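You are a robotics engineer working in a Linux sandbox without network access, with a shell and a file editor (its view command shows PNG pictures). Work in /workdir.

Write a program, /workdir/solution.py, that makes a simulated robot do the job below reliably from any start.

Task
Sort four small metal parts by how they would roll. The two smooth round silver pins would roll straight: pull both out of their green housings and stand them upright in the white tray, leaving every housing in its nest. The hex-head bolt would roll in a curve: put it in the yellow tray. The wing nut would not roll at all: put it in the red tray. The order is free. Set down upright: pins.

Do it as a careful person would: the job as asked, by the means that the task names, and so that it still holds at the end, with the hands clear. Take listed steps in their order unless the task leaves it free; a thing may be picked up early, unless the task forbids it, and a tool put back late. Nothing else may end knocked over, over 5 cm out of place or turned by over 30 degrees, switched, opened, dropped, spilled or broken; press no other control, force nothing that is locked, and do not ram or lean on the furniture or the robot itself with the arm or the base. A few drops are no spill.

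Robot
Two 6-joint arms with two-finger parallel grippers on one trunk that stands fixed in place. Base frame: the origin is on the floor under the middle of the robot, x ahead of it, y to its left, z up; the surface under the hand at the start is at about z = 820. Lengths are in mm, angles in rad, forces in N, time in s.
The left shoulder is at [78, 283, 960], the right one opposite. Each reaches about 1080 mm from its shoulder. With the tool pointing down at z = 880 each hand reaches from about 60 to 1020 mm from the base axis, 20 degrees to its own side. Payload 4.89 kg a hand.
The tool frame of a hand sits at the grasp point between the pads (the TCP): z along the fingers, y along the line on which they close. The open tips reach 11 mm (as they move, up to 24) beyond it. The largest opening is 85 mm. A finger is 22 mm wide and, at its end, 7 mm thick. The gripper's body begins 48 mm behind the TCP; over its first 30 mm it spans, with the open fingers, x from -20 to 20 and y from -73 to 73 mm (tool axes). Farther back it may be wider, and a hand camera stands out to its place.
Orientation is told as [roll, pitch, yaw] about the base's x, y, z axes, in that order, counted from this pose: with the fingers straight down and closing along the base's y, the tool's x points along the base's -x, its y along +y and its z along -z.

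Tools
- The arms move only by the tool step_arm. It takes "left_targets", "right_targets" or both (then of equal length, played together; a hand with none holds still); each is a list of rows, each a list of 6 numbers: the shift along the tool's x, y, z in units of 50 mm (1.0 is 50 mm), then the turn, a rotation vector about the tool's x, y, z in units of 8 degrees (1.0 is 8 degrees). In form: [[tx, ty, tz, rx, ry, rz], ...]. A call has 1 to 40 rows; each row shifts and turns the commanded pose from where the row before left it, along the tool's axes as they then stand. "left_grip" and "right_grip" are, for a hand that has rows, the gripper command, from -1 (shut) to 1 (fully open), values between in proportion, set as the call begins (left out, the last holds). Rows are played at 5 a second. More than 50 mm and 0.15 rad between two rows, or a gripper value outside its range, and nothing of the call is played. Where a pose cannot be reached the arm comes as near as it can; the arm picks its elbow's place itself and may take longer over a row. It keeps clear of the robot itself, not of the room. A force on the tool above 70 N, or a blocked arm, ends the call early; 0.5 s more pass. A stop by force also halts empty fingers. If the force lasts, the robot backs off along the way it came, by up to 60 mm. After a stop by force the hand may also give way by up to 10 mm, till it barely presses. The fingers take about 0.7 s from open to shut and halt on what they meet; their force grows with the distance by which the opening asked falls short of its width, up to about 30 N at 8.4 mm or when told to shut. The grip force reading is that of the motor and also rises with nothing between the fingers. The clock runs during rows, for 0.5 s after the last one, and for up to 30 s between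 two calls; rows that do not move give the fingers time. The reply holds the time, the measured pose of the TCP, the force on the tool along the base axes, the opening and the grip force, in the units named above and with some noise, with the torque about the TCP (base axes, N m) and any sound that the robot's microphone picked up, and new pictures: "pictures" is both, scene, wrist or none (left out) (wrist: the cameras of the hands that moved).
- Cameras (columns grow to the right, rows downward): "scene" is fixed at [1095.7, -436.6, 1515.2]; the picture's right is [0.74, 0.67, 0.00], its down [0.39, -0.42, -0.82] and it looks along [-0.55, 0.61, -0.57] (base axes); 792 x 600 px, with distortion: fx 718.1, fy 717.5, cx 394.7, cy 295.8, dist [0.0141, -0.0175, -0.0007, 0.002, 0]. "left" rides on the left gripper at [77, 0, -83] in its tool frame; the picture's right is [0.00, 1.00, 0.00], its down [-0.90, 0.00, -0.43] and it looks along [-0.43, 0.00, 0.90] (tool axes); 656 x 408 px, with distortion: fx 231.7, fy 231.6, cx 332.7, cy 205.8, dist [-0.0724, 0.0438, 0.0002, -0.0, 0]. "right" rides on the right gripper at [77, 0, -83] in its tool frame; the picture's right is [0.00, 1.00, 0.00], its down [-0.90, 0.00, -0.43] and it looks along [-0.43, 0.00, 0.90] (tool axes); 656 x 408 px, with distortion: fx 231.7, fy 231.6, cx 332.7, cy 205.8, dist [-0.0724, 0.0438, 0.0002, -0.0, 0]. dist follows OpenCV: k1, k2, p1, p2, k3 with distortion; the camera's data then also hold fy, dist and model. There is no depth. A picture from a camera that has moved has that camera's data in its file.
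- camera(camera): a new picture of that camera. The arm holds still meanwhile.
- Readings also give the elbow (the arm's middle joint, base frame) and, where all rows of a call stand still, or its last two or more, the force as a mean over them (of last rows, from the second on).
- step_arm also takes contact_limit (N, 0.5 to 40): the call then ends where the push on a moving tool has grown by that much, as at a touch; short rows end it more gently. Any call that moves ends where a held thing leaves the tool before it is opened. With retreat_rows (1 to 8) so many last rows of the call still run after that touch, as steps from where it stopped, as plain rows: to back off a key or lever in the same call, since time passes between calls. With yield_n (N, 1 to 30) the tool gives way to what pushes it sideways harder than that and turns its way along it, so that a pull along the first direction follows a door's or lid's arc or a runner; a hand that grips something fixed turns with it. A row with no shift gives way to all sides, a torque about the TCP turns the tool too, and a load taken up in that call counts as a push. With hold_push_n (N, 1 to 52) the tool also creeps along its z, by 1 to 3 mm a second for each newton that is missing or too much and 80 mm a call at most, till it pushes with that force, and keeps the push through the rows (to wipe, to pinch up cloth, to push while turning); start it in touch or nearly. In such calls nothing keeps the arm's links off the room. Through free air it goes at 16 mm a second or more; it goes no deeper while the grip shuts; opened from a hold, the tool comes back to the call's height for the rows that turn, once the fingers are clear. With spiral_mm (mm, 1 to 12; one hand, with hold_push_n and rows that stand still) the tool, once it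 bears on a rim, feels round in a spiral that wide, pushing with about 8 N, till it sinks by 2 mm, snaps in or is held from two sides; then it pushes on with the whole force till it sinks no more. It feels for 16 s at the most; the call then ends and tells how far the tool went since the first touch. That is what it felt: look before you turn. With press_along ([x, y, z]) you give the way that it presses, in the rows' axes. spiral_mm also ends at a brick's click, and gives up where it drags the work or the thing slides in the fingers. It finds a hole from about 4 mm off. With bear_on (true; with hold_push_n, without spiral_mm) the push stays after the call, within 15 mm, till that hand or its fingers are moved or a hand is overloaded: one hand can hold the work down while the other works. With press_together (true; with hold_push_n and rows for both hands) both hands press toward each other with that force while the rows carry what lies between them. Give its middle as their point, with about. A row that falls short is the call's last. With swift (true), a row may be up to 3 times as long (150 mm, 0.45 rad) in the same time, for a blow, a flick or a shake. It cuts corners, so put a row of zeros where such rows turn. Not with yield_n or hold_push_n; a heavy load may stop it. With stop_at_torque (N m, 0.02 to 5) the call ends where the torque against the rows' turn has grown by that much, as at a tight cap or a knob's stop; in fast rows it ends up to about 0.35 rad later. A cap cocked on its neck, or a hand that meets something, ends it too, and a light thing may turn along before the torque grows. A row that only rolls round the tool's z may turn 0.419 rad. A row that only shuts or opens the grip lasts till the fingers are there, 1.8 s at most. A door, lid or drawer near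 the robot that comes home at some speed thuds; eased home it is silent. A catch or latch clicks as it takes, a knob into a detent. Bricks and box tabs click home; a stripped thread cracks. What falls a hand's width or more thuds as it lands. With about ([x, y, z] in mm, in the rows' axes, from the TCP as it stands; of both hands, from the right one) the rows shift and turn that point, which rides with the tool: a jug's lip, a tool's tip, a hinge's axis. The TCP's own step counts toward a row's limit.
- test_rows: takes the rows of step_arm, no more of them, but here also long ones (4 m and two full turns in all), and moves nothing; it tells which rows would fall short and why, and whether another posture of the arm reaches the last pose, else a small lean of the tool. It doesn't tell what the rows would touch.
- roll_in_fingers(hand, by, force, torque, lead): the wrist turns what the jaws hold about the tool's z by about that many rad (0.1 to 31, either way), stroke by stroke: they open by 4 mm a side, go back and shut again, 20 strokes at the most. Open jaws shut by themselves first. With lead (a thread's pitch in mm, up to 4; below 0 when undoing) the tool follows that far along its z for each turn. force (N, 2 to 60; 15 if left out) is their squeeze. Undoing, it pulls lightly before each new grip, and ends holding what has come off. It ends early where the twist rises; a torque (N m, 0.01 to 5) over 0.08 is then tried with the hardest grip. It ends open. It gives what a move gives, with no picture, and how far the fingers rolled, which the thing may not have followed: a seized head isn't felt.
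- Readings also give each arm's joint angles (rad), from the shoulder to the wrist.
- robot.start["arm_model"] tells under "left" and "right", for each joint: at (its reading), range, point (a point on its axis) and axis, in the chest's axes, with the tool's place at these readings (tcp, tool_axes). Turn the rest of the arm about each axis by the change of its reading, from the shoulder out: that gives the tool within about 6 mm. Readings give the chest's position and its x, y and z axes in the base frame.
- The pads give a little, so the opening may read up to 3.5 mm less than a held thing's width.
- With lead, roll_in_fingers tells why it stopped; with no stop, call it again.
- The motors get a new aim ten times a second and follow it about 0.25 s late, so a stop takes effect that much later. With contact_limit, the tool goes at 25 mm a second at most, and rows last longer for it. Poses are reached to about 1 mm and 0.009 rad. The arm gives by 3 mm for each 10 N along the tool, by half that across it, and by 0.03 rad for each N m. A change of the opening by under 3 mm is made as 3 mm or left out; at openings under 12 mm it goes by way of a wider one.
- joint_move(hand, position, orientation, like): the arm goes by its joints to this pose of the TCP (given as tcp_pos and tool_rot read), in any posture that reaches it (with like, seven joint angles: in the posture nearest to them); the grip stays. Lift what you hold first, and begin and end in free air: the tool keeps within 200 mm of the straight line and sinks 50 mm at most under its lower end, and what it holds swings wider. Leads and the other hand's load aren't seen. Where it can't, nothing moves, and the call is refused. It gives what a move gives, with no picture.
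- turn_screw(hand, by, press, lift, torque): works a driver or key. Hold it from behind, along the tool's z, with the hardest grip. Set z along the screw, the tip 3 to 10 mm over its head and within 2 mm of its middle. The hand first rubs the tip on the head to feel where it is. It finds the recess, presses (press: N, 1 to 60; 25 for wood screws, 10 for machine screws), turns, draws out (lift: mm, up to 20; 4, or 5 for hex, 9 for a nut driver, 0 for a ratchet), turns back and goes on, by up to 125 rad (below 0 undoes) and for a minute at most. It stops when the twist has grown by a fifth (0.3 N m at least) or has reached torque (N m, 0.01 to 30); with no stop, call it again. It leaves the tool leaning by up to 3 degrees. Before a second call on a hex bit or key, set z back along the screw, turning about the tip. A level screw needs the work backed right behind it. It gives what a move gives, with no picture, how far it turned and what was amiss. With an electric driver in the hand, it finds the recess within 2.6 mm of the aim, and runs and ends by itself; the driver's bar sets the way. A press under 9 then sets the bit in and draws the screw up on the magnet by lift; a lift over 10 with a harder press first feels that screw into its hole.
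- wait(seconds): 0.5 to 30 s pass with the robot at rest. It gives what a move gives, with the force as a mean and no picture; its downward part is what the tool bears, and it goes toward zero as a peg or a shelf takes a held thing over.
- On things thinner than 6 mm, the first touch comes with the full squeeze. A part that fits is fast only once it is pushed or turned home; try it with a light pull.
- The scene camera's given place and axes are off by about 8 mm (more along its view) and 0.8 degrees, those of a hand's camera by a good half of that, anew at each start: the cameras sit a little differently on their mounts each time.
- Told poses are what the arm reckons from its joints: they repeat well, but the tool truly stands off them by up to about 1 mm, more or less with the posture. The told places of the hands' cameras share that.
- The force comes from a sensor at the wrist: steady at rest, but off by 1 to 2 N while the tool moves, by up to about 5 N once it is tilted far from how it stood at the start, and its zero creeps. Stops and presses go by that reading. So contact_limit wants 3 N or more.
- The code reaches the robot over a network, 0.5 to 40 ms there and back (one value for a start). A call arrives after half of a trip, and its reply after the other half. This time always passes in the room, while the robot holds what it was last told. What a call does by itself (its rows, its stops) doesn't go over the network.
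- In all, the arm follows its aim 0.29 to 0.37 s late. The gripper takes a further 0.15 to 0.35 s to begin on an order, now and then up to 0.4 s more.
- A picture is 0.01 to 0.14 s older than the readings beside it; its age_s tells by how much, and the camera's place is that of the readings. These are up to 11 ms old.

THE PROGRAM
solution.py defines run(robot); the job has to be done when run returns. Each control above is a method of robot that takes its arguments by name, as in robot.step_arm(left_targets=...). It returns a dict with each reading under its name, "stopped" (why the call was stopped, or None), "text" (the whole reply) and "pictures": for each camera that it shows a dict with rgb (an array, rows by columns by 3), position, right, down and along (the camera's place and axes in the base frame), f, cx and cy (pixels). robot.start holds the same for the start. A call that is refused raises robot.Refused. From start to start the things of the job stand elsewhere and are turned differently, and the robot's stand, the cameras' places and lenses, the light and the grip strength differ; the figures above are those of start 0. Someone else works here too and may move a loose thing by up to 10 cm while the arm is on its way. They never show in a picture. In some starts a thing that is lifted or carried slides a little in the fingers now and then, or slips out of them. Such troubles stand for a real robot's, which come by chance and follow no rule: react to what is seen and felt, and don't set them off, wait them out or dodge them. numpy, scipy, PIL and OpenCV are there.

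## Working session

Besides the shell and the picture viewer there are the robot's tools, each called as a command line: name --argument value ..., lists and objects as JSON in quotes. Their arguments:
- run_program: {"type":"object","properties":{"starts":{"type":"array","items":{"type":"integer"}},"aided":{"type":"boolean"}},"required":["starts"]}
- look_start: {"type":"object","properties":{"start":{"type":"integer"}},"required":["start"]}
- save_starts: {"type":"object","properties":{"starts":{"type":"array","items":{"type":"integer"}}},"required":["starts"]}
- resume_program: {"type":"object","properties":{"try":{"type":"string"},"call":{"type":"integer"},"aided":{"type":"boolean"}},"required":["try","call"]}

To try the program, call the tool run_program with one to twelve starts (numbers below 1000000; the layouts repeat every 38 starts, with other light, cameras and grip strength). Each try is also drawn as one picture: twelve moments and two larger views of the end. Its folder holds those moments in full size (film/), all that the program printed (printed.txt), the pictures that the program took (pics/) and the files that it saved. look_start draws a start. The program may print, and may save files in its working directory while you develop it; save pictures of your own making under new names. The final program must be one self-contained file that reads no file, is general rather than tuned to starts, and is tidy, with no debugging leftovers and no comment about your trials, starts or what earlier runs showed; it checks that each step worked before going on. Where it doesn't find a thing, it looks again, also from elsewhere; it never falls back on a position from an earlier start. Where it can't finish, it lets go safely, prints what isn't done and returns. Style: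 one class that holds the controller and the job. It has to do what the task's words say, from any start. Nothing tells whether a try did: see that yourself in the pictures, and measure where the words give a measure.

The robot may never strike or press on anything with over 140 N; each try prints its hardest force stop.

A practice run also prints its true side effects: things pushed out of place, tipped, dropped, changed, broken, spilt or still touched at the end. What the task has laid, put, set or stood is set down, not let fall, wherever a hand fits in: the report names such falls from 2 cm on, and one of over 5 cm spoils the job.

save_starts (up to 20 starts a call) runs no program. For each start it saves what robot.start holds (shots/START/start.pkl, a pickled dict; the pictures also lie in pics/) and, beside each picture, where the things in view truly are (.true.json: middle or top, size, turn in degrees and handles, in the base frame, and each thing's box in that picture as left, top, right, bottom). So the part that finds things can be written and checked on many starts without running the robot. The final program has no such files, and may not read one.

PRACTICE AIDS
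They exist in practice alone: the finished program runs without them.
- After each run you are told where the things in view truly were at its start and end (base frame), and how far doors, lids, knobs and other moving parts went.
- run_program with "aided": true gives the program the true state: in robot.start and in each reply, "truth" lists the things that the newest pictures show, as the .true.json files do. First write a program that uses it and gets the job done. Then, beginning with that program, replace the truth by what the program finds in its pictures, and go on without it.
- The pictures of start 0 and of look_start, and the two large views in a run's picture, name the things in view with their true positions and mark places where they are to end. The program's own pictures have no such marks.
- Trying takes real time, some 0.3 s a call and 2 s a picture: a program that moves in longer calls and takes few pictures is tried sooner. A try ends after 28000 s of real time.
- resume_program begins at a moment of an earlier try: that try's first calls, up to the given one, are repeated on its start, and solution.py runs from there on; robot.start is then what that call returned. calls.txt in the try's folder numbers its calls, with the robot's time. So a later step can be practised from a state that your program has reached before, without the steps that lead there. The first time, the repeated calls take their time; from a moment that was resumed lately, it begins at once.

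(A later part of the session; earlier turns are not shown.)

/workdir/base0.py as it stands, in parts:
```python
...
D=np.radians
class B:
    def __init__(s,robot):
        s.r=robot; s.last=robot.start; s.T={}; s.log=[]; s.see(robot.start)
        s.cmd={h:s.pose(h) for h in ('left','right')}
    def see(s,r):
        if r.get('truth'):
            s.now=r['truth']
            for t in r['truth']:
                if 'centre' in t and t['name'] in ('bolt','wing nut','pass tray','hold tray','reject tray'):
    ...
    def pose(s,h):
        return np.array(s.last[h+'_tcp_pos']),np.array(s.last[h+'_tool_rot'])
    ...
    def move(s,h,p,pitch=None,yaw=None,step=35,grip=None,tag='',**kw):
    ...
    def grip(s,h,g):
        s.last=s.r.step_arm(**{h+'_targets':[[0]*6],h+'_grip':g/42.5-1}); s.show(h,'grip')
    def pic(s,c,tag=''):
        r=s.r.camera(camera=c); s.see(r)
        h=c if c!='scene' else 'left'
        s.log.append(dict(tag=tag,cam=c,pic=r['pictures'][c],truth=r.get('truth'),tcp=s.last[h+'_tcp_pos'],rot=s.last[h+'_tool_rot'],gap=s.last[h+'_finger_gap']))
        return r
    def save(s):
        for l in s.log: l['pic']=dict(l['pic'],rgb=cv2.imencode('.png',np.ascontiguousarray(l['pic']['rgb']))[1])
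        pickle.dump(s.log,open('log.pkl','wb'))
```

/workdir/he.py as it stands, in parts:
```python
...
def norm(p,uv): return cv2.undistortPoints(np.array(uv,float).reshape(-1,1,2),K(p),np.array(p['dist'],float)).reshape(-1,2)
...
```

View /workdir/v/m1.png

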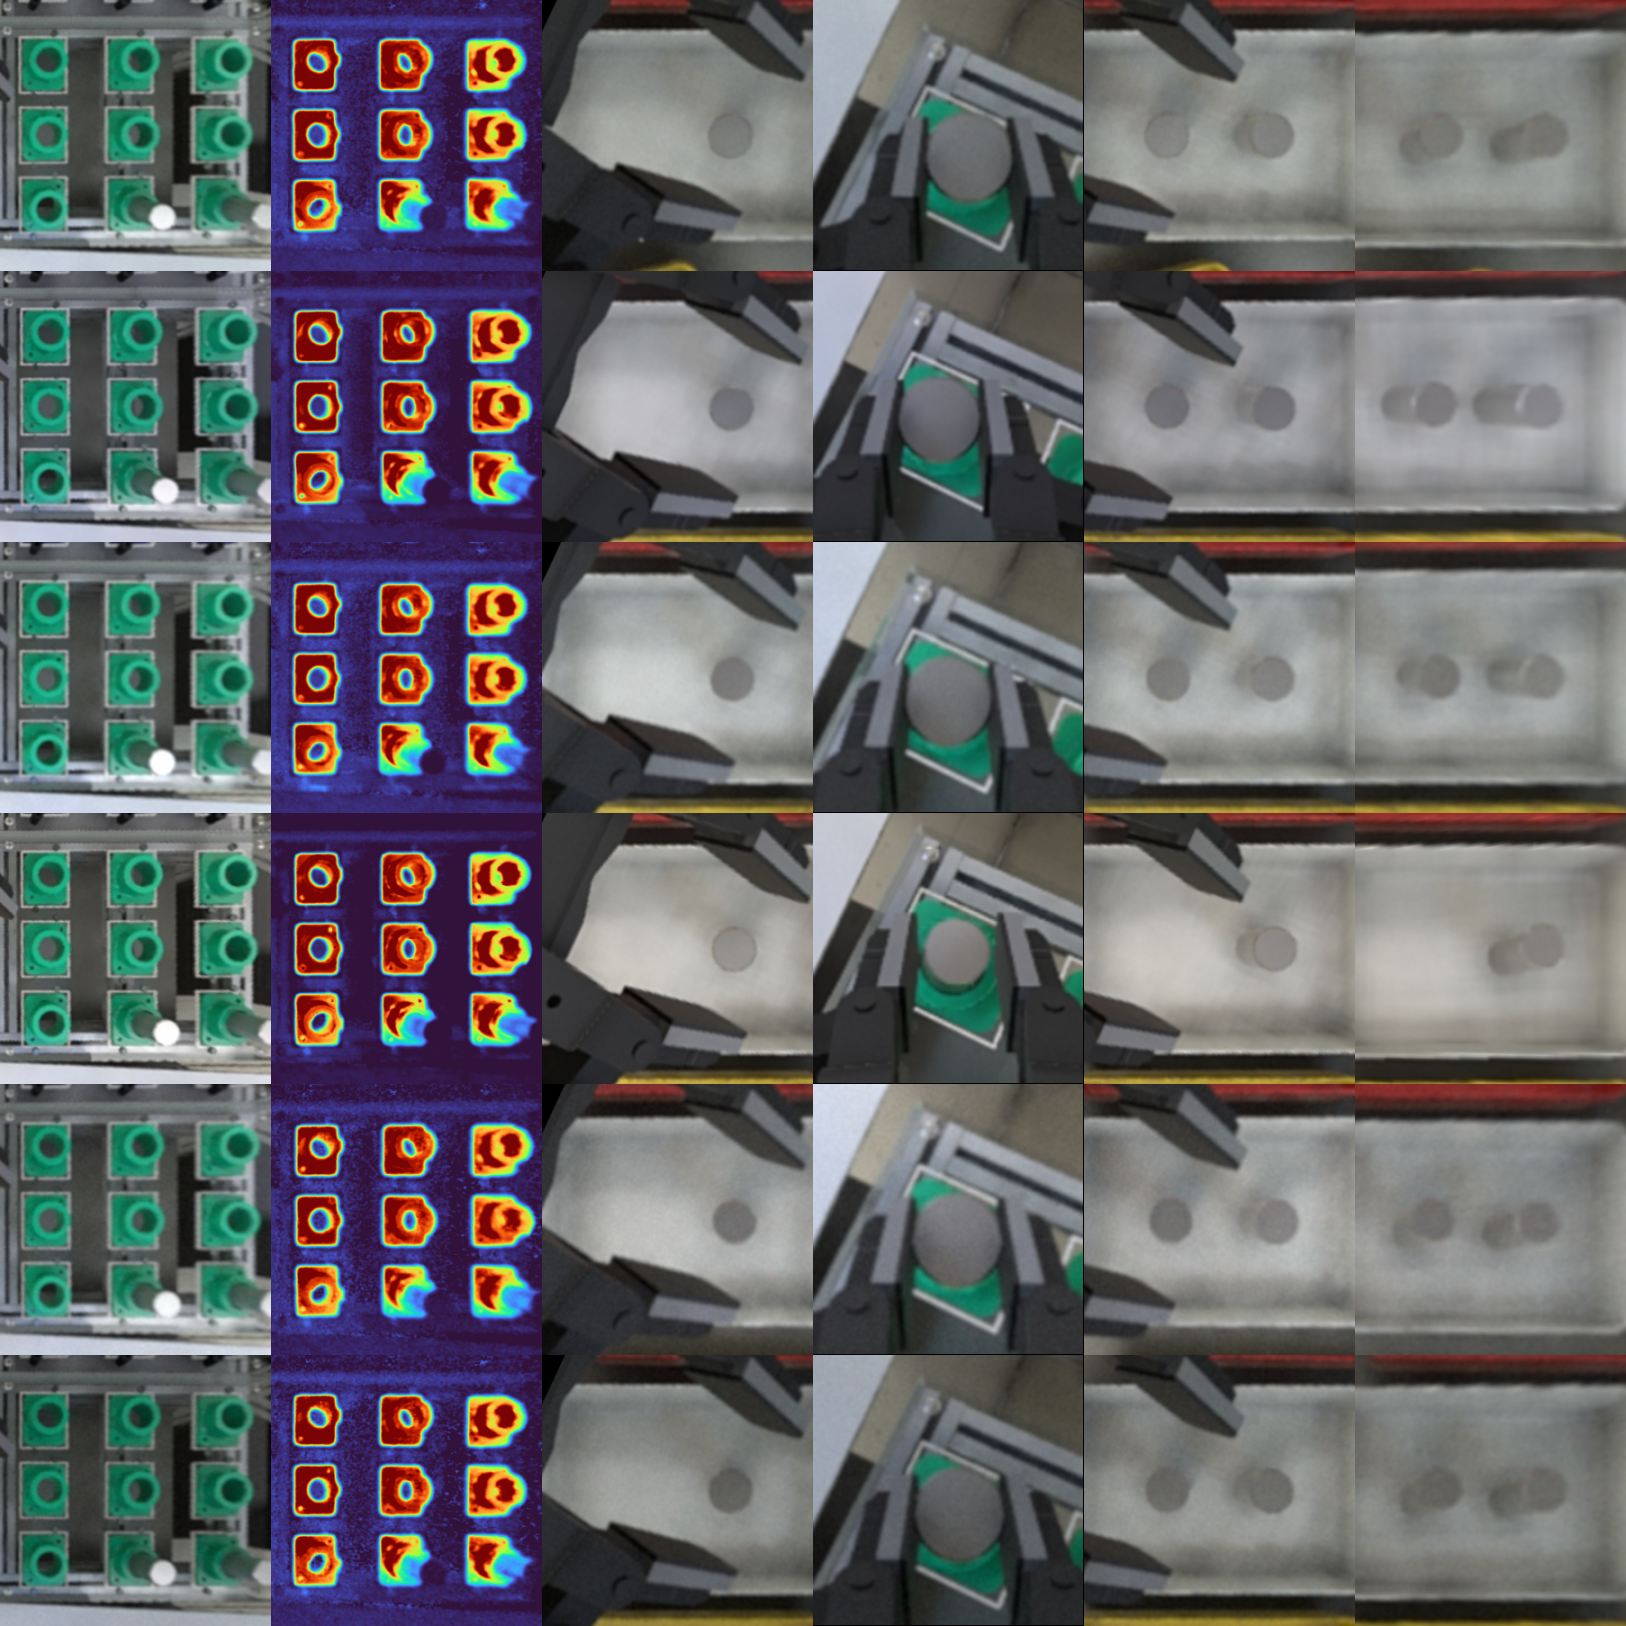

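```bash
cd /workdir; sed -i 's/^class B:/LOG=open("log.txt","w")\ndef print(*a): LOG.write(" ".join(str(x) for x in a)+"\\n"); LOG.flush()\nclass B:/' base0.py; cat base0.py > solution.py; cat >> solution.py <<'E'
def run(robot):
    b=B(robot); h='left'; rng=np.random.default_rng(int(robot.start['left_tcp_pos'][0]*10))
    pins=sorted(t['centre'] for t in robot.start['truth'] if t['name']=='short aluminium pin')
    def tr(n): return [(t['centre'],t['yaw'],t['tilt']) for t in b.now if t['name']==n]
    def lost(name,tag):
        if b.last[h+'_finger_gap']<4 or b.last[h+'_gripper_force']<8:
            p=b.pose(h)[0]; b.last=robot.wait(seconds=1.5)
            b.move(h,p+[0,0,50],grip=50); b.pic(h,'lost'); b.pic('scene','lostscene'); print('EVENT lost',name,tag,p,tr(name)); return True
    b.move('right',[350,-450,1200],0,0)
    b.move(h,[320,80,1000],25,0); b.pic(h,'calib')
    b.move(h,[420,50,1100],15,0); b.pic(h,'surveyA')
    b.move(h,[580,50,1120],0,0); b.pic(h,'surveyB')
    def tray(n):
        t=b.T.get(n) or b.T['top']; c=np.array(t.get('centre') or t['top'],float); c[2]=0
        a=D(t['yaw']+90); return c,(np.degrees(a)+90)%180-90
    for name,trn in (('wing nut','reject tray'),('bolt','hold tray')):
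      for attempt in range(3):
        for k,z in enumerate((930,880,880,880)):
            t=b.T[name]; c=np.array(t['centre']); yaw=(t['yaw']+90)%180-90; c[2]=0
            b.move(h,c+[0,0,z]+(k==0)*np.r_[rng.normal(0,5,2),0],0,yaw if k else 0,grip=40); b.pic(h,name+str(min(k,1)))
            if np.linalg.norm(b.T[name]['centre'][:2]-c[:2])>2: print('EVENT moved',name,k,c,tr(name))
            elif k: break
        b.move(h,c+[0,0,847],contact_limit=6,tag='touch')
        b.grip(h,0)
        b.move(h,c+[0,0,900])
        if lost(name,'lift'): continue
        c,yaw=tray(trn)
        b.move(h,c+[0,0,900],0,yaw)
        if lost(name,'carry'): continue
        b.move(h,c+[30,0,960],0,yaw); b.pic(h,name+'over')
        if lost(name,'look'): continue
        c2,yaw=tray(trn); print('EVENT held',name,np.array(tr(name)[0][0])-b.pose(h)[0],tr(name)[0][2],'tray moved' if np.linalg.norm(c2-c)>3 else ''); c=c2
        b.move(h,c+[0,0,870],0,yaw)
        b.move(h,c+[0,0,840],contact_limit=6,tag='set')
        b.grip(h,35)
        b.move(h,c+[0,0,940]); b.pic(h,name+'done'); break
    y=pins[0][1]; x=pins[0][0]
    b.move(h,[550,50,1020],40,-155,grip=50)
    b.move(h,[x-200,y-80,1050]); b.pic(h,'rack')
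    d=np.array([np.cos(D(25)),np.sin(D(25)),0]); n=np.array([-d[1],d[0],0])
    for k,pin in enumerate(pins):
        off=rng.choice([-4,-3,-2,2,3,4])
        g=np.array([pin[0],pin[1],935.])-d*10+n*off
        b.move(h,g+[0,0,50],grip=50)
        b.move(h,g+[0,0,2],contact_limit=6,tag='down'); f0=np.array(b.last[h+'_wrist_force'])
        b.grip(h,0); f1=np.array(b.last[h+'_wrist_force'])-f0
        b.move(h,g+[0,0,42],step=10,tag='lift'); b.pic(h,'pin%d_held'%k)
        print('EVENT off',off,'F',round(f1@n,1),[t for t in tr('bearing housing') if np.hypot(t[0][0]-pin[0],t[0][1]-pin[1])<40])
        if lost('short aluminium pin','lift'): continue
        c,yaw=tray('pass tray'); a=np.array([np.cos(D(yaw)),np.sin(D(yaw)),0])
        t=c+a*(30 if k==0 else -30)-d*10
        b.move(h,c+[-40,0,977],step=25); b.pic(h,'pin%d_over'%k)
        if lost('short aluminium pin','carry'): continue
        print('EVENT held pin',[(np.array(p[0])-b.pose(h)[0]-d*10,p[2]) for p in tr('short aluminium pin') if p[0][2]>925])
        c,yaw=tray('pass tray'); a=np.array([np.cos(D(yaw)),np.sin(D(yaw)),0])
        t=c+a*(30 if k==0 else -30)-d*10
        b.move(h,t+[0,0,940],step=25)
        b.move(h,t+[0,0,895],step=25)
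        if lost('short aluminium pin','lower'): continue
        b.move(h,t+[0,0,860],contact_limit=6,tag='set')
        b.grip(h,45)
        b.move(h,t+[0,0,960]); b.pic(h,'pin%d_done'%k)
    b.save()
E
```

```text
(no output)
```

run_program --starts '[3,5,7,9,11,12,13,14,17,19,21,22]' --aided true

```text
start 3: the program ran to its end; ended at 94 s after 68 calls; force stops 0; side effects: none; picture: runs/005_start3/film.png
truly, at the start (base frame, mm): short aluminium pin middle [871.0, 179.0, 911.0], turned -90.0 degrees; pass tray top [590.0, 55.0, 822.0], turned -90.0 degrees; short aluminium pin middle [972.0, 179.0, 911.0], turned -90.0 degrees; bolt middle [411.0, 221.0, 829.0], turned 112.0 degrees; hold tray middle [590.0, 195.0, 837.0], turned -90.0 degrees; wing nut middle [348.0, -23.0, 830.0], turned 110.0 degrees; reject tray middle [590.0, -85.0, 837.0], turned -90.0 degrees; inspect button middle [555.0, 312.0, 880.0], slid to -0.0 (shut 0.0, open 4.0); recipe dial middle [555.0, 367.0, 880.0], turned to -45.0 degrees (shut -45.0, open 45.0); beacon switch middle [555.0, 422.0, 880.0], turned to 90.0 degrees (shut 0.0, open 90.0); camera switch middle [555.0, 475.0, 880.0], turned to 90.0 degrees (shut 0.0, open 90.0); bearing housing middle [772.0, 179.0, 897.0], turned -91.0 degrees; laptop power plug middle [540.0, -347.0, 865.0], turned 90.0 degrees; pin block middle [585.0, -225.0, 832.0], turned 0.0 degrees; pass tray middle [590.0, 55.0, 837.0], turned -90.0 degrees; bearing housing middle [772.0, 99.0, 897.0], turned -90.0 degrees
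truly, at the end (base frame, mm): short aluminium pin middle [620.0, 57.0, 848.0], turned -91.0 degrees; pass tray top [590.0, 55.0, 822.0], turned -90.0 degrees; short aluminium pin middle [559.0, 55.0, 848.0], turned -91.0 degrees; bolt middle [591.0, 197.0, 833.0], turned 179.0 degrees; hold tray middle [590.0, 195.0, 837.0], turned -90.0 degrees; wing nut middle [591.0, -85.0, 834.0], turned -180.0 degrees; reject tray middle [590.0, -85.0, 837.0], turned -90.0 degrees; pass tray middle [590.0, 55.0, 837.0], turned -90.0 degrees; bearing housing middle [772.0, 19.0, 897.0], turned -90.0 degrees; bearing housing middle [772.0, 99.0, 897.0], turned -90.0 degrees; bearing housing middle [772.0, 179.0, 897.0], turned -91.0 degrees; bearing housing middle [772.0, -86.0, 898.0], turned -91.0 degrees; inspect button middle [555.0, 312.0, 880.0], slid to -0.0 (shut 0.0, open 4.0); pin block middle [585.0, -225.0, 832.0], turned 0.0 degrees; bearing housing middle [772.0, -168.0, 898.0], turned -90.0 degrees; recipe dial middle [555.0, 367.0, 880.0], turned to -45.0 degrees (shut -45.0, open 45.0)
truly, parts that move: inspect button slides from 0 (shut) to 4 (open) mm: -0 at the start, -0 to -0 on the way, -0 at the end; recipe dial turns from -45 (shut) to 45 (open) degrees: -45 at the start, -45 to -45 on the way, -45 at the end; beacon switch turns from 0 (shut) to 90 (open) degrees: 90 at the start, 90 to 90 on the way, 90 at the end; camera switch turns from 0 (shut) to 90 (open) degrees: 90 at the start, 90 to 90 on the way, 90 at the end

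start 5: the program ran to its end; ended at 97 s after 75 calls; force stops 0; side effects: short pin tipped; picture: runs/005_start5/film.png
truly, at the start (base frame, mm): short aluminium pin middle [871.0, 129.0, 911.0], turned -90.0 degrees; pass tray top [590.0, 5.0, 822.0], turned -90.0 degrees; short aluminium pin middle [972.0, 129.0, 911.0], turned -90.0 degrees; bolt middle [377.0, 175.0, 829.0], turned 121.0 degrees; hold tray middle [590.0, 145.0, 837.0], turned -90.0 degrees; wing nut middle [335.0, -12.0, 830.0], turned -131.0 degrees; reject tray middle [553.0, -141.0, 837.0], turned -93.0 degrees; inspect button middle [555.0, 262.0, 880.0], slid to -0.0 (shut 0.0, open 4.0); recipe dial middle [555.0, 317.0, 880.0], turned to -45.0 degrees (shut -45.0, open 45.0); pin block middle [585.0, -275.0, 832.0], turned 0.0 degrees; bearing housing middle [772.0, -136.0, 898.0], turned -91.0 degrees; bearing housing middle [772.0, -218.0, 898.0], turned -90.0 degrees; beacon switch middle [555.0, 372.0, 880.0], turned to 90.0 degrees (shut 0.0, open 90.0); laptop power plug middle [540.0, -397.0, 865.0], turned 90.0 degrees; pass tray middle [590.0, 5.0, 837.0], turned -90.0 degrees; bearing housing middle [772.0, -298.0, 898.0], turned -90.0 degrees
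truly, at the end (base frame, mm): short aluminium pin middle [621.0, 6.0, 848.0], turned -91.0 degrees; pass tray top [590.0, 5.0, 822.0], turned -90.0 degrees; short aluminium pin middle [892.0, 86.0, 904.0], turned -41.0 degrees; bolt middle [590.0, 143.0, 829.0], turned -179.0 degrees; hold tray middle [590.0, 145.0, 837.0], turned -90.0 degrees; wing nut middle [553.0, -141.0, 834.0], turned 177.0 degrees; reject tray middle [553.0, -141.0, 837.0], turned -93.0 degrees; bearing housing middle [870.0, 131.0, 897.0], turned -90.0 degrees; bearing housing middle [869.0, 47.0, 897.0], turned -90.0 degrees; bearing housing middle [772.0, 129.0, 897.0], turned -91.0 degrees; bearing housing middle [772.0, 49.0, 897.0], turned -90.0 degrees; bearing housing middle [971.0, 131.0, 897.0], turned -90.0 degrees; bearing housing middle [871.0, -31.0, 897.0], turned -90.0 degrees; bearing housing middle [972.0, 49.0, 897.0], turned -90.0 degrees; bearing housing middle [772.0, -31.0, 897.0], turned -90.0 degrees; bearing housing middle [972.0, -31.0, 897.0], turned -90.0 degrees
truly, parts that move: inspect button slides from 0 (shut) to 4 (open) mm: -0 at the start, -0 to -0 on the way, -0 at the end; recipe dial turns from -45 (shut) to 45 (open) degrees: -45 at the start, -45 to -45 on the way, -45 at the end; beacon switch turns from 0 (shut) to 90 (open) degrees: 90 at the start, 90 to 90 on the way, 90 at the end; camera switch turns from 0 (shut) to 90 (open) degrees: 90 at the start, 90 to 90 on the way, 90 at the end

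start 7: the program ran to its end; ended at 113 s after 84 calls; force stops 0; side effects: bolt was dropped, not set down; bolt was let fall 79 cm into its place; picture: runs/005_start7/film.png
truly, at the start (base frame, mm): short aluminium pin middle [871.0, 129.0, 911.0], turned -90.0 degrees; pass tray top [590.0, 5.0, 822.0], turned -90.0 degrees; short aluminium pin middle [972.0, 129.0, 911.0], turned -90.0 degrees; bolt middle [248.0, -35.0, 829.0], turned 114.0 degrees; hold tray middle [590.0, 145.0, 837.0], turned -90.0 degrees; wing nut middle [336.0, -70.0, 830.0], turned -156.0 degrees; reject tray middle [590.0, -135.0, 837.0], turned -90.0 degrees; beacon switch middle [555.0, 372.0, 880.0], turned to 90.0 degrees (shut 0.0, open 90.0); recipe dial middle [555.0, 317.0, 880.0], turned to -45.0 degrees (shut -45.0, open 45.0); camera switch middle [555.0, 425.0, 880.0], turned to 90.0 degrees (shut 0.0, open 90.0); inspect button middle [555.0, 262.0, 880.0], slid to -0.0 (shut 0.0, open 4.0); laptop power plug middle [540.0, -397.0, 865.0], turned 90.0 degrees; pin block middle [585.0, -275.0, 832.0], turned 0.0 degrees; camera data plug middle [540.0, -483.0, 877.0], turned 90.0 degrees; bearing housing middle [772.0, -218.0, 898.0], turned -90.0 degrees; bearing housing middle [772.0, -298.0, 898.0], turned -90.0 degrees
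truly, at the end (base frame, mm): short aluminium pin middle [620.0, 6.0, 848.0], turned -90.0 degrees; pass tray top [590.0, 5.0, 822.0], turned -90.0 degrees; short aluminium pin middle [560.0, 4.0, 848.0], turned -92.0 degrees; hold tray middle [590.0, 145.0, 837.0], turned -90.0 degrees; wing nut middle [590.0, -135.0, 834.0], turned 180.0 degrees; reject tray middle [590.0, -135.0, 837.0], turned -90.0 degrees; pass tray middle [590.0, 5.0, 837.0], turned -90.0 degrees; bearing housing middle [772.0, -31.0, 897.0], turned -90.0 degrees; bearing housing middle [772.0, 48.0, 897.0], turned -90.0 degrees; bearing housing middle [772.0, 129.0, 897.0], turned -91.0 degrees; bearing housing middle [772.0, -136.0, 898.0], turned -91.0 degrees; inspect button middle [555.0, 262.0, 880.0], slid to -0.0 (shut 0.0, open 4.0); pin block middle [585.0, -275.0, 832.0], turned 0.0 degrees; bearing housing middle [772.0, -218.0, 898.0], turned -90.0 degrees; recipe dial middle [555.0, 317.0, 880.0], turned to -45.0 degrees (shut -45.0, open 45.0); bearing housing middle [871.0, -32.0, 897.0], turned -90.0 degrees
truly, parts that move: beacon switch turns from 0 (shut) to 90 (open) degrees: 90 at the start, 90 to 90 on the way, 90 at the end; recipe dial turns from -45 (shut) to 45 (open) degrees: -45 at the start, -45 to -45 on the way, -45 at the end; camera switch turns from 0 (shut) to 90 (open) degrees: 90 at the start, 90 to 90 on the way, 90 at the end; inspect button slides from 0 (shut) to 4 (open) mm: -0 at the start, -0 to -0 on the way, -0 at the end

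start 9: the program ran to its end; ended at 93 s after 68 calls; force stops 0; side effects: none; picture: runs/005_start9/film.png
truly, at the start (base frame, mm): short aluminium pin middle [871.0, 129.0, 911.0], turned -90.0 degrees; pass tray top [590.0, 5.0, 822.0], turned -90.0 degrees; short aluminium pin middle [972.0, 129.0, 911.0], turned -90.0 degrees; bolt middle [265.0, -27.0, 829.0], turned 52.0 degrees; hold tray middle [590.0, 145.0, 837.0], turned -90.0 degrees; wing nut middle [406.0, -35.0, 830.0], turned -160.0 degrees; reject tray middle [590.0, -135.0, 837.0], turned -90.0 degrees; inspect button middle [555.0, 262.0, 880.0], slid to -0.0 (shut 0.0, open 4.0); recipe dial middle [555.0, 317.0, 880.0], turned to -45.0 degrees (shut -45.0, open 45.0); beacon switch middle [555.0, 372.0, 880.0], turned to 90.0 degrees (shut 0.0, open 90.0); camera switch middle [555.0, 425.0, 880.0], turned to 90.0 degrees (shut 0.0, open 90.0); bearing housing middle [772.0, 129.0, 897.0], turned -91.0 degrees; pin block middle [585.0, -275.0, 832.0], turned 0.0 degrees; bearing housing middle [772.0, -136.0, 898.0], turned -91.0 degrees; bearing housing middle [772.0, -218.0, 898.0], turned -90.0 degrees; bearing housing middle [772.0, 49.0, 897.0], turned -90.0 degrees
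truly, at the end (base frame, mm): short aluminium pin middle [621.0, 6.0, 848.0], turned -90.0 degrees; pass tray top [590.0, 5.0, 822.0], turned -90.0 degrees; short aluminium pin middle [559.0, 6.0, 848.0], turned -92.0 degrees; bolt middle [590.0, 145.0, 833.0], turned -1.0 degrees; hold tray middle [590.0, 145.0, 837.0], turned -90.0 degrees; wing nut middle [590.0, -135.0, 834.0], turned -180.0 degrees; reject tray middle [590.0, -135.0, 837.0], turned -90.0 degrees; pass tray middle [590.0, 5.0, 837.0], turned -90.0 degrees; bearing housing middle [772.0, -31.0, 897.0], turned -90.0 degrees; bearing housing middle [772.0, 49.0, 897.0], turned -90.0 degrees; bearing housing middle [772.0, 129.0, 897.0], turned -91.0 degrees; bearing housing middle [772.0, -136.0, 898.0], turned -91.0 degrees; inspect button middle [555.0, 262.0, 880.0], slid to -0.0 (shut 0.0, open 4.0); pin block middle [585.0, -275.0, 832.0], turned 0.0 degrees; bearing housing middle [772.0, -218.0, 898.0], turned -90.0 degrees; recipe dial middle [555.0, 317.0, 880.0], turned to -45.0 degrees (shut -45.0, open 45.0)
truly, parts that move: inspect button slides from 0 (shut) to 4 (open) mm: -0 at the start, -0 to -0 on the way, -0 at the end; recipe dial turns from -45 (shut) to 45 (open) degrees: -45 at the start, -45 to -45 on the way, -45 at the end; beacon switch turns from 0 (shut) to 90 (open) degrees: 90 at the start, 90 to 90 on the way, 90 at the end; camera switch turns from 0 (shut) to 90 (open) degrees: 90 at the start, 90 to 90 on the way, 90 at the end

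start 11: the program ran to its end; ended at 98 s after 75 calls; force stops 0; side effects: short pin tipped; short aluminium pin was let fall 5 cm into its place; picture: runs/005_start11/film.png
truly, at the start (base frame, mm): short aluminium pin middle [871.0, 179.0, 911.0], turned -90.0 degrees; pass tray top [590.0, 55.0, 822.0], turned -90.0 degrees; short aluminium pin middle [972.0, 179.0, 911.0], turned -90.0 degrees; bolt middle [368.0, -86.0, 829.0], turned -124.0 degrees; hold tray middle [590.0, 195.0, 837.0], turned -90.0 degrees; wing nut middle [326.0, -26.0, 830.0], turned -149.0 degrees; reject tray middle [590.0, -85.0, 837.0], turned -90.0 degrees; inspect button middle [555.0, 312.0, 880.0], slid to -0.0 (shut 0.0, open 4.0); recipe dial middle [555.0, 367.0, 880.0], turned to -45.0 degrees (shut -45.0, open 45.0); beacon switch middle [555.0, 422.0, 880.0], turned to 90.0 degrees (shut 0.0, open 90.0); camera switch middle [555.0, 475.0, 880.0], turned to 90.0 degrees (shut 0.0, open 90.0); laptop power plug middle [540.0, -347.0, 865.0], turned 90.0 degrees; pin block middle [585.0, -225.0, 832.0], turned 0.0 degrees; camera data plug middle [540.0, -433.0, 877.0], turned 90.0 degrees; bearing housing middle [772.0, -168.0, 898.0], turned -90.0 degrees; bearing housing middle [772.0, -248.0, 898.0], turned -90.0 degrees
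truly, at the end (base frame, mm): short aluminium pin middle [620.0, 56.0, 848.0], turned -91.0 degrees; pass tray top [590.0, 55.0, 822.0], turned -90.0 degrees; short aluminium pin middle [825.0, 87.0, 903.0], turned 172.0 degrees; bolt middle [589.0, 195.0, 832.0], turned -177.0 degrees; hold tray middle [590.0, 195.0, 837.0], turned -90.0 degrees; wing nut middle [590.0, -84.0, 834.0], turned -179.0 degrees; reject tray middle [590.0, -85.0, 837.0], turned -90.0 degrees; bearing housing middle [770.0, 98.0, 897.0], turned -90.0 degrees; bearing housing middle [772.0, 179.0, 897.0], turned -91.0 degrees; bearing housing middle [772.0, 19.0, 897.0], turned -90.0 degrees; bearing housing middle [872.0, 98.0, 897.0], turned -88.0 degrees; bearing housing middle [872.0, 178.0, 897.0], turned -90.0 degrees; bearing housing middle [871.0, 18.0, 897.0], turned -90.0 degrees; bearing housing middle [772.0, -86.0, 898.0], turned -91.0 degrees; bearing housing middle [972.0, 99.0, 897.0], turned -90.0 degrees; pass tray middle [590.0, 55.0, 837.0], turned -90.0 degrees
truly, parts that move: inspect button slides from 0 (shut) to 4 (open) mm: -0 at the start, -0 to -0 on the way, -0 at the end; recipe dial turns from -45 (shut) to 45 (open) degrees: -45 at the start, -45 to -45 on the way, -45 at the end; beacon switch turns from 0 (shut) to 90 (open) degrees: 90 at the start, 90 to 90 on the way, 90 at the end; camera switch turns from 0 (shut) to 90 (open) degrees: 90 at the start, 90 to 90 on the way, 90 at the end

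start 12: the program ran to its end; ended at 92 s after 66 calls; force stops 0; side effects: none; picture: runs/005_start12/film.png
truly, at the start (base frame, mm): short aluminium pin middle [871.0, 179.0, 911.0], turned -90.0 degrees; pass tray top [590.0, 55.0, 822.0], turned -90.0 degrees; short aluminium pin middle [972.0, 179.0, 911.0], turned -90.0 degrees; bolt middle [379.0, 237.0, 829.0], turned 105.0 degrees; hold tray middle [590.0, 195.0, 837.0], turned -90.0 degrees; wing nut middle [329.0, -62.0, 830.0], turned 140.0 degrees; reject tray middle [590.0, -85.0, 837.0], turned -90.0 degrees; recipe dial middle [555.0, 367.0, 880.0], turned to -45.0 degrees (shut -45.0, open 45.0); inspect button middle [555.0, 312.0, 880.0], slid to -0.0 (shut 0.0, open 4.0); beacon switch middle [555.0, 422.0, 880.0], turned to 90.0 degrees (shut 0.0, open 90.0); camera switch middle [555.0, 475.0, 880.0], turned to 90.0 degrees (shut 0.0, open 90.0); bearing housing middle [772.0, 179.0, 897.0], turned -91.0 degrees; bearing housing middle [772.0, 99.0, 897.0], turned -90.0 degrees; bearing housing middle [906.0, 424.0, 891.0], turned -85.0 degrees; pin block middle [585.0, -225.0, 832.0], turned 0.0 degrees; bearing housing middle [871.0, 179.0, 897.0], turned -90.0 degrees
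truly, at the end (base frame, mm): short aluminium pin middle [620.0, 56.0, 848.0], turned -90.0 degrees; pass tray top [590.0, 55.0, 822.0], turned -90.0 degrees; short aluminium pin middle [559.0, 55.0, 848.0], turned -90.0 degrees; bolt middle [591.0, 195.0, 833.0], turned 179.0 degrees; hold tray middle [590.0, 195.0, 837.0], turned -90.0 degrees; wing nut middle [589.0, -85.0, 834.0], turned -180.0 degrees; reject tray middle [590.0, -85.0, 837.0], turned -90.0 degrees; pass tray middle [590.0, 55.0, 837.0], turned -90.0 degrees; bearing housing middle [772.0, 19.0, 897.0], turned -90.0 degrees; bearing housing middle [772.0, 99.0, 897.0], turned -90.0 degrees; bearing housing middle [772.0, 179.0, 897.0], turned -91.0 degrees; bearing housing middle [772.0, -86.0, 898.0], turned -91.0 degrees; inspect button middle [555.0, 312.0, 880.0], slid to -0.0 (shut 0.0, open 4.0); pin block middle [585.0, -225.0, 832.0], turned 0.0 degrees; bearing housing middle [772.0, -168.0, 898.0], turned -90.0 degrees; recipe dial middle [555.0, 367.0, 880.0], turned to -45.0 degrees (shut -45.0, open 45.0)
truly, parts that move: recipe dial turns from -45 (shut) to 45 (open) degrees: -45 at the start, -45 to -45 on the way, -45 at the end; inspect button slides from 0 (shut) to 4 (open) mm: -0 at the start, -0 to -0 on the way, -0 at the end; beacon switch turns from 0 (shut) to 90 (open) degrees: 90 at the start, 90 to 90 on the way, 90 at the end; camera switch turns from 0 (shut) to 90 (open) degrees: 90 at the start, 90 to 90 on the way, 90 at the end

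start 13: the program ran to its end; ended at 92 s after 66 calls; force stops 0; side effects: none; picture: runs/005_start13/film.png
truly, at the start (base frame, mm): short aluminium pin middle [871.0, 229.0, 911.0], turned -90.0 degrees; pass tray top [590.0, 105.0, 822.0], turned -90.0 degrees; short aluminium pin middle [972.0, 229.0, 911.0], turned -90.0 degrees; bolt middle [353.0, 208.0, 829.0], turned -33.0 degrees; hold tray middle [590.0, 245.0, 837.0], turned -90.0 degrees; wing nut middle [398.0, 46.0, 830.0], turned -112.0 degrees; reject tray middle [590.0, -35.0, 837.0], turned -90.0 degrees; inspect button middle [555.0, 362.0, 880.0], slid to -0.0 (shut 0.0, open 4.0); recipe dial middle [555.0, 417.0, 880.0], turned to -45.0 degrees (shut -45.0, open 45.0); beacon switch middle [555.0, 472.0, 880.0], turned to 90.0 degrees (shut 0.0, open 90.0); camera switch middle [555.0, 525.0, 880.0], turned to 90.0 degrees (shut 0.0, open 90.0); pin block middle [585.0, -175.0, 832.0], turned 0.0 degrees; bearing housing middle [772.0, 229.0, 897.0], turned -91.0 degrees; laptop power plug middle [540.0, -297.0, 865.0], turned 90.0 degrees; pass tray middle [590.0, 105.0, 837.0], turned -90.0 degrees; bearing housing middle [772.0, -36.0, 898.0], turned -91.0 degrees
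truly, at the end (base frame, mm): short aluminium pin middle [621.0, 106.0, 848.0], turned -90.0 degrees; pass tray top [590.0, 105.0, 822.0], turned -90.0 degrees; short aluminium pin middle [560.0, 105.0, 848.0], turned -92.0 degrees; bolt middle [590.0, 244.0, 833.0], turned -1.0 degrees; hold tray middle [590.0, 245.0, 837.0], turned -90.0 degrees; wing nut middle [590.0, -36.0, 834.0], turned -180.0 degrees; reject tray middle [590.0, -35.0, 837.0], turned -90.0 degrees; pass tray middle [590.0, 105.0, 837.0], turned -90.0 degrees; bearing housing middle [772.0, 69.0, 897.0], turned -90.0 degrees; bearing housing middle [772.0, 148.0, 897.0], turned -90.0 degrees; bearing housing middle [772.0, 229.0, 897.0], turned -91.0 degrees; bearing housing middle [772.0, -36.0, 898.0], turned -91.0 degrees; inspect button middle [555.0, 362.0, 880.0], slid to -0.0 (shut 0.0, open 4.0); pin block middle [585.0, -175.0, 832.0], turned 0.0 degrees; bearing housing middle [772.0, -118.0, 898.0], turned -90.0 degrees; recipe dial middle [555.0, 417.0, 880.0], turned to -45.0 degrees (shut -45.0, open 45.0)
truly, parts that move: inspect button slides from 0 (shut) to 4 (open) mm: -0 at the start, -0 to -0 on the way, -0 at the end; recipe dial turns from -45 (shut) to 45 (open) degrees: -45 at the start, -45 to -45 on the way, -45 at the end; beacon switch turns from 0 (shut) to 90 (open) degrees: 90 at the start, 90 to 90 on the way, 90 at the end; camera switch turns from 0 (shut) to 90 (open) degrees: 90 at the start, 90 to 90 on the way, 90 at the end

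start 14: the program ran to its end; ended at 101 s after 77 calls; force stops 0; side effects: none; picture: runs/005_start14/film.png
truly, at the start (base frame, mm): short aluminium pin middle [871.0, 129.0, 911.0], turned -90.0 degrees; pass tray top [590.0, 5.0, 822.0], turned -90.0 degrees; short aluminium pin middle [972.0, 129.0, 911.0], turned -90.0 degrees; bolt middle [325.0, 130.0, 829.0], turned -40.0 degrees; hold tray middle [498.0, 151.0, 837.0], turned 87.0 degrees; wing nut middle [335.0, -21.0, 830.0], turned 24.0 degrees; reject tray middle [590.0, -135.0, 837.0], turned -90.0 degrees; recipe dial middle [555.0, 317.0, 880.0], turned to -45.0 degrees (shut -45.0, open 45.0); beacon switch middle [555.0, 372.0, 880.0], turned to 90.0 degrees (shut 0.0, open 90.0); inspect button middle [555.0, 262.0, 880.0], slid to -0.0 (shut 0.0, open 4.0); camera switch middle [555.0, 425.0, 880.0], turned to 90.0 degrees (shut 0.0, open 90.0); pin block middle [585.0, -275.0, 832.0], turned 0.0 degrees; bearing housing middle [772.0, -136.0, 898.0], turned -91.0 degrees; bearing housing middle [772.0, -218.0, 898.0], turned -90.0 degrees; pass tray middle [590.0, 5.0, 837.0], turned -90.0 degrees; laptop power plug middle [540.0, -397.0, 865.0], turned 90.0 degrees
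truly, at the end (base frame, mm): short aluminium pin middle [620.0, 5.0, 848.0], turned -91.0 degrees; pass tray top [590.0, 5.0, 822.0], turned -90.0 degrees; short aluminium pin middle [559.0, 6.0, 848.0], turned -92.0 degrees; bolt middle [499.0, 151.0, 833.0], turned -4.0 degrees; hold tray middle [498.0, 151.0, 837.0], turned 87.0 degrees; wing nut middle [590.0, -136.0, 834.0], turned 0.0 degrees; reject tray middle [590.0, -135.0, 837.0], turned -90.0 degrees; pass tray middle [590.0, 5.0, 837.0], turned -90.0 degrees; bearing housing middle [772.0, -31.0, 897.0], turned -90.0 degrees; bearing housing middle [772.0, 49.0, 897.0], turned -90.0 degrees; bearing housing middle [772.0, 129.0, 897.0], turned -91.0 degrees; bearing housing middle [772.0, -136.0, 898.0], turned -91.0 degrees; inspect button middle [555.0, 262.0, 880.0], slid to -0.0 (shut 0.0, open 4.0); pin block middle [585.0, -275.0, 832.0], turned 0.0 degrees; bearing housing middle [772.0, -218.0, 898.0], turned -90.0 degrees; recipe dial middle [555.0, 317.0, 880.0], turned to -45.0 degrees (shut -45.0, open 45.0)
truly, parts that move: recipe dial turns from -45 (shut) to 45 (open) degrees: -45 at the start, -45 to -45 on the way, -45 at the end; beacon switch turns from 0 (shut) to 90 (open) degrees: 90 at the start, 90 to 90 on the way, 90 at the end; inspect button slides from 0 (shut) to 4 (open) mm: -0 at the start, -0 to -0 on the way, -0 at the end; camera switch turns from 0 (shut) to 90 (open) degrees: 90 at the start, 90 to 90 on the way, 90 at the end

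start 17: the program ran to its end; ended at 91 s after 68 calls; force stops 0; side effects: none; picture: runs/005_start17/film.png
truly, at the start (base frame, mm): short aluminium pin middle [871.0, 129.0, 911.0], turned -90.0 degrees; pass tray top [590.0, 5.0, 822.0], turned -90.0 degrees; short aluminium pin middle [972.0, 129.0, 911.0], turned -90.0 degrees; bolt middle [341.0, 220.0, 829.0], turned 37.0 degrees; hold tray middle [590.0, 145.0, 837.0], turned -90.0 degrees; wing nut middle [313.0, -111.0, 830.0], turned -142.0 degrees; reject tray middle [590.0, -135.0, 837.0], turned -90.0 degrees; recipe dial middle [555.0, 317.0, 880.0], turned to -45.0 degrees (shut -45.0, open 45.0); inspect button middle [555.0, 262.0, 880.0], slid to -0.0 (shut 0.0, open 4.0); beacon switch middle [555.0, 372.0, 880.0], turned to 90.0 degrees (shut 0.0, open 90.0); camera switch middle [555.0, 425.0, 880.0], turned to 90.0 degrees (shut 0.0, open 90.0); laptop power plug middle [540.0, -397.0, 865.0], turned 90.0 degrees; pin block middle [585.0, -275.0, 832.0], turned 0.0 degrees; bearing housing middle [772.0, 129.0, 897.0], turned -91.0 degrees; bearing housing middle [772.0, -218.0, 898.0], turned -90.0 degrees; bearing housing middle [772.0, -136.0, 898.0], turned -91.0 degrees
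truly, at the end (base frame, mm): short aluminium pin middle [621.0, 5.0, 848.0], turned -91.0 degrees; pass tray top [590.0, 5.0, 822.0], turned -90.0 degrees; short aluminium pin middle [560.0, 5.0, 848.0], turned -90.0 degrees; bolt middle [591.0, 144.0, 833.0], turned -1.0 degrees; hold tray middle [590.0, 145.0, 837.0], turned -90.0 degrees; wing nut middle [590.0, -135.0, 834.0], turned -180.0 degrees; reject tray middle [590.0, -135.0, 837.0], turned -90.0 degrees; pass tray middle [590.0, 5.0, 837.0], turned -90.0 degrees; bearing housing middle [772.0, -31.0, 897.0], turned -90.0 degrees; bearing housing middle [772.0, 48.0, 897.0], turned -90.0 degrees; bearing housing middle [772.0, 129.0, 897.0], turned -91.0 degrees; bearing housing middle [772.0, -136.0, 898.0], turned -91.0 degrees; inspect button middle [555.0, 262.0, 880.0], slid to -0.0 (shut 0.0, open 4.0); pin block middle [585.0, -275.0, 832.0], turned 0.0 degrees; bearing housing middle [772.0, -218.0, 898.0], turned -90.0 degrees; recipe dial middle [555.0, 317.0, 880.0], turned to -45.0 degrees (shut -45.0, open 45.0)
truly, parts that move: recipe dial turns from -45 (shut) to 45 (open) degrees: -45 at the start, -45 to -45 on the way, -45 at the end; inspect button slides from 0 (shut) to 4 (open) mm: -0 at the start, -0 to -0 on the way, -0 at the end; beacon switch turns from 0 (shut) to 90 (open) degrees: 90 at the start, 90 to 90 on the way, 90 at the end; camera switch turns from 0 (shut) to 90 (open) degrees: 90 at the start, 90 to 90 on the way, 90 at the end

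start 19: the program ran to its end; ended at 95 s after 66 calls; force stops 0; side effects: none; picture: runs/005_start19/film.png
truly, at the start (base frame, mm): short aluminium pin middle [871.0, 179.0, 911.0], turned -90.0 degrees; pass tray top [590.0, 55.0, 822.0], turned -90.0 degrees; short aluminium pin middle [972.0, 179.0, 911.0], turned -90.0 degrees; bolt middle [454.0, 354.0, 829.0], turned -163.0 degrees; hold tray middle [571.0, 208.0, 839.0], turned 81.0 degrees; wing nut middle [305.0, -51.0, 830.0], turned -178.0 degrees; reject tray middle [590.0, -85.0, 837.0], turned -90.0 degrees; beacon switch middle [555.0, 422.0, 880.0], turned to 90.0 degrees (shut 0.0, open 90.0); camera switch middle [555.0, 475.0, 880.0], turned to 90.0 degrees (shut 0.0, open 90.0); recipe dial middle [555.0, 367.0, 880.0], turned to -45.0 degrees (shut -45.0, open 45.0); inspect button middle [555.0, 312.0, 880.0], slid to -0.0 (shut 0.0, open 4.0); pin block middle [585.0, -225.0, 832.0], turned 0.0 degrees; laptop power plug middle [540.0, -347.0, 865.0], turned 90.0 degrees; bearing housing middle [772.0, -168.0, 898.0], turned -90.0 degrees; bearing housing middle [772.0, -86.0, 898.0], turned -91.0 degrees; bearing housing middle [772.0, -248.0, 898.0], turned -90.0 degrees
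truly, at the end (base frame, mm): short aluminium pin middle [621.0, 55.0, 848.0], turned -90.0 degrees; pass tray top [590.0, 55.0, 822.0], turned -90.0 degrees; short aluminium pin middle [559.0, 54.0, 848.0], turned -91.0 degrees; bolt middle [572.0, 208.0, 834.0], turned 170.0 degrees; hold tray middle [571.0, 208.0, 839.0], turned 81.0 degrees; wing nut middle [590.0, -85.0, 834.0], turned -180.0 degrees; reject tray middle [590.0, -85.0, 837.0], turned -90.0 degrees; pass tray middle [590.0, 55.0, 837.0], turned -90.0 degrees; bearing housing middle [772.0, 19.0, 897.0], turned -90.0 degrees; bearing housing middle [772.0, 99.0, 897.0], turned -90.0 degrees; bearing housing middle [772.0, 179.0, 897.0], turned -91.0 degrees; bearing housing middle [772.0, -86.0, 898.0], turned -91.0 degrees; inspect button middle [555.0, 312.0, 880.0], slid to -0.0 (shut 0.0, open 4.0); pin block middle [585.0, -225.0, 832.0], turned 0.0 degrees; bearing housing middle [772.0, -168.0, 898.0], turned -90.0 degrees; recipe dial middle [555.0, 367.0, 880.0], turned to -45.0 degrees (shut -45.0, open 45.0)
truly, parts that move: beacon switch turns from 0 (shut) to 90 (open) degrees: 90 at the start, 90 to 90 on the way, 90 at the end; camera switch turns from 0 (shut) to 90 (open) degrees: 90 at the start, 90 to 90 on the way, 90 at the end; recipe dial turns from -45 (shut) to 45 (open) degrees: -45 at the start, -45 to -45 on the way, -45 at the end; inspect button slides from 0 (shut) to 4 (open) mm: -0 at the start, -0 to -0 on the way, -0 at the end

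start 21: the program ran to its end; ended at 103 s after 77 calls; force stops 0; side effects: none; picture: runs/005_start21/film.png
truly, at the start (base frame, mm): short aluminium pin middle [871.0, 179.0, 911.0], turned -90.0 degrees; pass tray top [590.0, 55.0, 822.0], turned -90.0 degrees; short aluminium pin middle [972.0, 179.0, 911.0], turned -90.0 degrees; bolt middle [246.0, 193.0, 829.0], turned -112.0 degrees; hold tray middle [590.0, 195.0, 837.0], turned -90.0 degrees; wing nut middle [405.0, 5.0, 830.0], turned 1.0 degrees; reject tray middle [590.0, -85.0, 837.0], turned -90.0 degrees; inspect button middle [555.0, 312.0, 880.0], slid to -0.0 (shut 0.0, open 4.0); recipe dial middle [555.0, 367.0, 880.0], turned to -45.0 degrees (shut -45.0, open 45.0); beacon switch middle [555.0, 422.0, 880.0], turned to 90.0 degrees (shut 0.0, open 90.0); camera switch middle [555.0, 475.0, 880.0], turned to 90.0 degrees (shut 0.0, open 90.0); bearing housing middle [772.0, 179.0, 897.0], turned -91.0 degrees; pass tray middle [590.0, 55.0, 837.0], turned -90.0 degrees
truly, at the end (base frame, mm): pass tray top [590.0, 55.0, 822.0], turned -90.0 degrees; short aluminium pin middle [972.0, 179.0, 911.0], turned -90.0 degrees; bolt middle [372.0, 157.0, 825.0], turned -142.0 degrees; hold tray middle [590.0, 195.0, 837.0], turned -90.0 degrees; wing nut middle [590.0, -85.0, 834.0], turned 0.0 degrees; reject tray middle [590.0, -85.0, 837.0], turned -90.0 degrees; bearing housing middle [906.0, 424.0, 891.0], turned -85.0 degrees; bearing housing middle [972.0, 179.0, 897.0], turned -89.0 degrees; bearing housing middle [972.0, 99.0, 897.0], turned -90.0 degrees; bearing housing middle [772.0, 179.0, 897.0], turned -91.0 degrees; bearing housing middle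 [972.0, 19.0, 897.0], turned -90.0 degrees; bearing housing middle [772.0, 98.0, 897.0], turned -90.0 degrees; bearing housing middle [871.0, 18.0, 897.0], turned -90.0 degrees; camera data plug middle [540.0, -433.0, 877.0], turned 90.0 degrees; laptop power plug middle [540.0, -347.0, 865.0], turned 90.0 degrees; bearing housing middle [772.0, 19.0, 897.0], turned -90.0 degrees
truly, parts that move: inspect button slides from 0 (shut) to 4 (open) mm: -0 at the start, -0 to -0 on the way, -0 at the end; recipe dial turns from -45 (shut) to 45 (open) degrees: -45 at the start, -45 to -45 on the way, -45 at the end; beacon switch turns from 0 (shut) to 90 (open) degrees: 90 at the start, 90 to 90 on the way, 90 at the end; camera switch turns from 0 (shut) to 90 (open) degrees: 90 at the start, 90 to 90 on the way, 90 at the end

start 22: the program ran to its end; ended at 85 s after 66 calls; force stops 0; side effects: none; picture: runs/005_start22/film.png
truly, at the start (base frame, mm): short aluminium pin middle [871.0, 129.0, 911.0], turned -90.0 degrees; pass tray top [590.0, 5.0, 822.0], turned -90.0 degrees; short aluminium pin middle [972.0, 129.0, 911.0], turned -90.0 degrees; bolt middle [459.0, 274.0, 829.0], turned -4.0 degrees; hold tray middle [590.0, 145.0, 837.0], turned -90.0 degrees; wing nut middle [433.0, -56.0, 830.0], turned 172.0 degrees; reject tray middle [590.0, -135.0, 837.0], turned -90.0 degrees; beacon switch middle [555.0, 372.0, 880.0], turned to 90.0 degrees (shut 0.0, open 90.0); recipe dial middle [555.0, 317.0, 880.0], turned to -45.0 degrees (shut -45.0, open 45.0); camera switch middle [555.0, 425.0, 880.0], turned to 90.0 degrees (shut 0.0, open 90.0); inspect button middle [555.0, 262.0, 880.0], slid to -0.0 (shut 0.0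, open 4.0); pin block middle [585.0, -275.0, 832.0], turned 0.0 degrees; laptop power plug middle [540.0, -397.0, 865.0], turned 90.0 degrees; bearing housing middle [772.0, -218.0, 898.0], turned -90.0 degrees; bearing housing middle [772.0, -136.0, 898.0], turned -91.0 degrees; bearing housing middle [772.0, -298.0, 898.0], turned -90.0 degrees
truly, at the end (base frame, mm): short aluminium pin middle [621.0, 5.0, 848.0], turned -91.0 degrees; pass tray top [590.0, 5.0, 822.0], turned -90.0 degrees; short aluminium pin middle [559.0, 5.0, 848.0], turned -90.0 degrees; bolt middle [590.0, 145.0, 833.0], turned -1.0 degrees; hold tray middle [590.0, 145.0, 837.0], turned -90.0 degrees; wing nut middle [590.0, -135.0, 834.0], turned -180.0 degrees; reject tray middle [590.0, -135.0, 837.0], turned -90.0 degrees; pass tray middle [590.0, 5.0, 837.0], turned -90.0 degrees; bearing housing middle [772.0, -31.0, 897.0], turned -90.0 degrees; bearing housing middle [772.0, 48.0, 897.0], turned -90.0 degrees; bearing housing middle [772.0, 129.0, 897.0], turned -91.0 degrees; bearing housing middle [772.0, -136.0, 898.0], turned -91.0 degrees; inspect button middle [555.0, 262.0, 880.0], slid to -0.0 (shut 0.0, open 4.0); pin block middle [585.0, -275.0, 832.0], turned 0.0 degrees; bearing housing middle [772.0, -218.0, 898.0], turned -90.0 degrees; recipe dial middle [555.0, 317.0, 880.0], turned to -45.0 degrees (shut -45.0, open 45.0)
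truly, parts that move: beacon switch turns from 0 (shut) to 90 (open) degrees: 90 at the start, 90 to 90 on the way, 90 at the end; recipe dial turns from -45 (shut) to 45 (open) degrees: -45 at the start, -45 to -45 on the way, -45 at the end; camera switch turns from 0 (shut) to 90 (open) degrees: 90 at the start, 90 to 90 on the way, 90 at the end; inspect button slides from 0 (shut) to 4 (open) mm: -0 at the start, -0 to -0 on the way, -0 at the end
```

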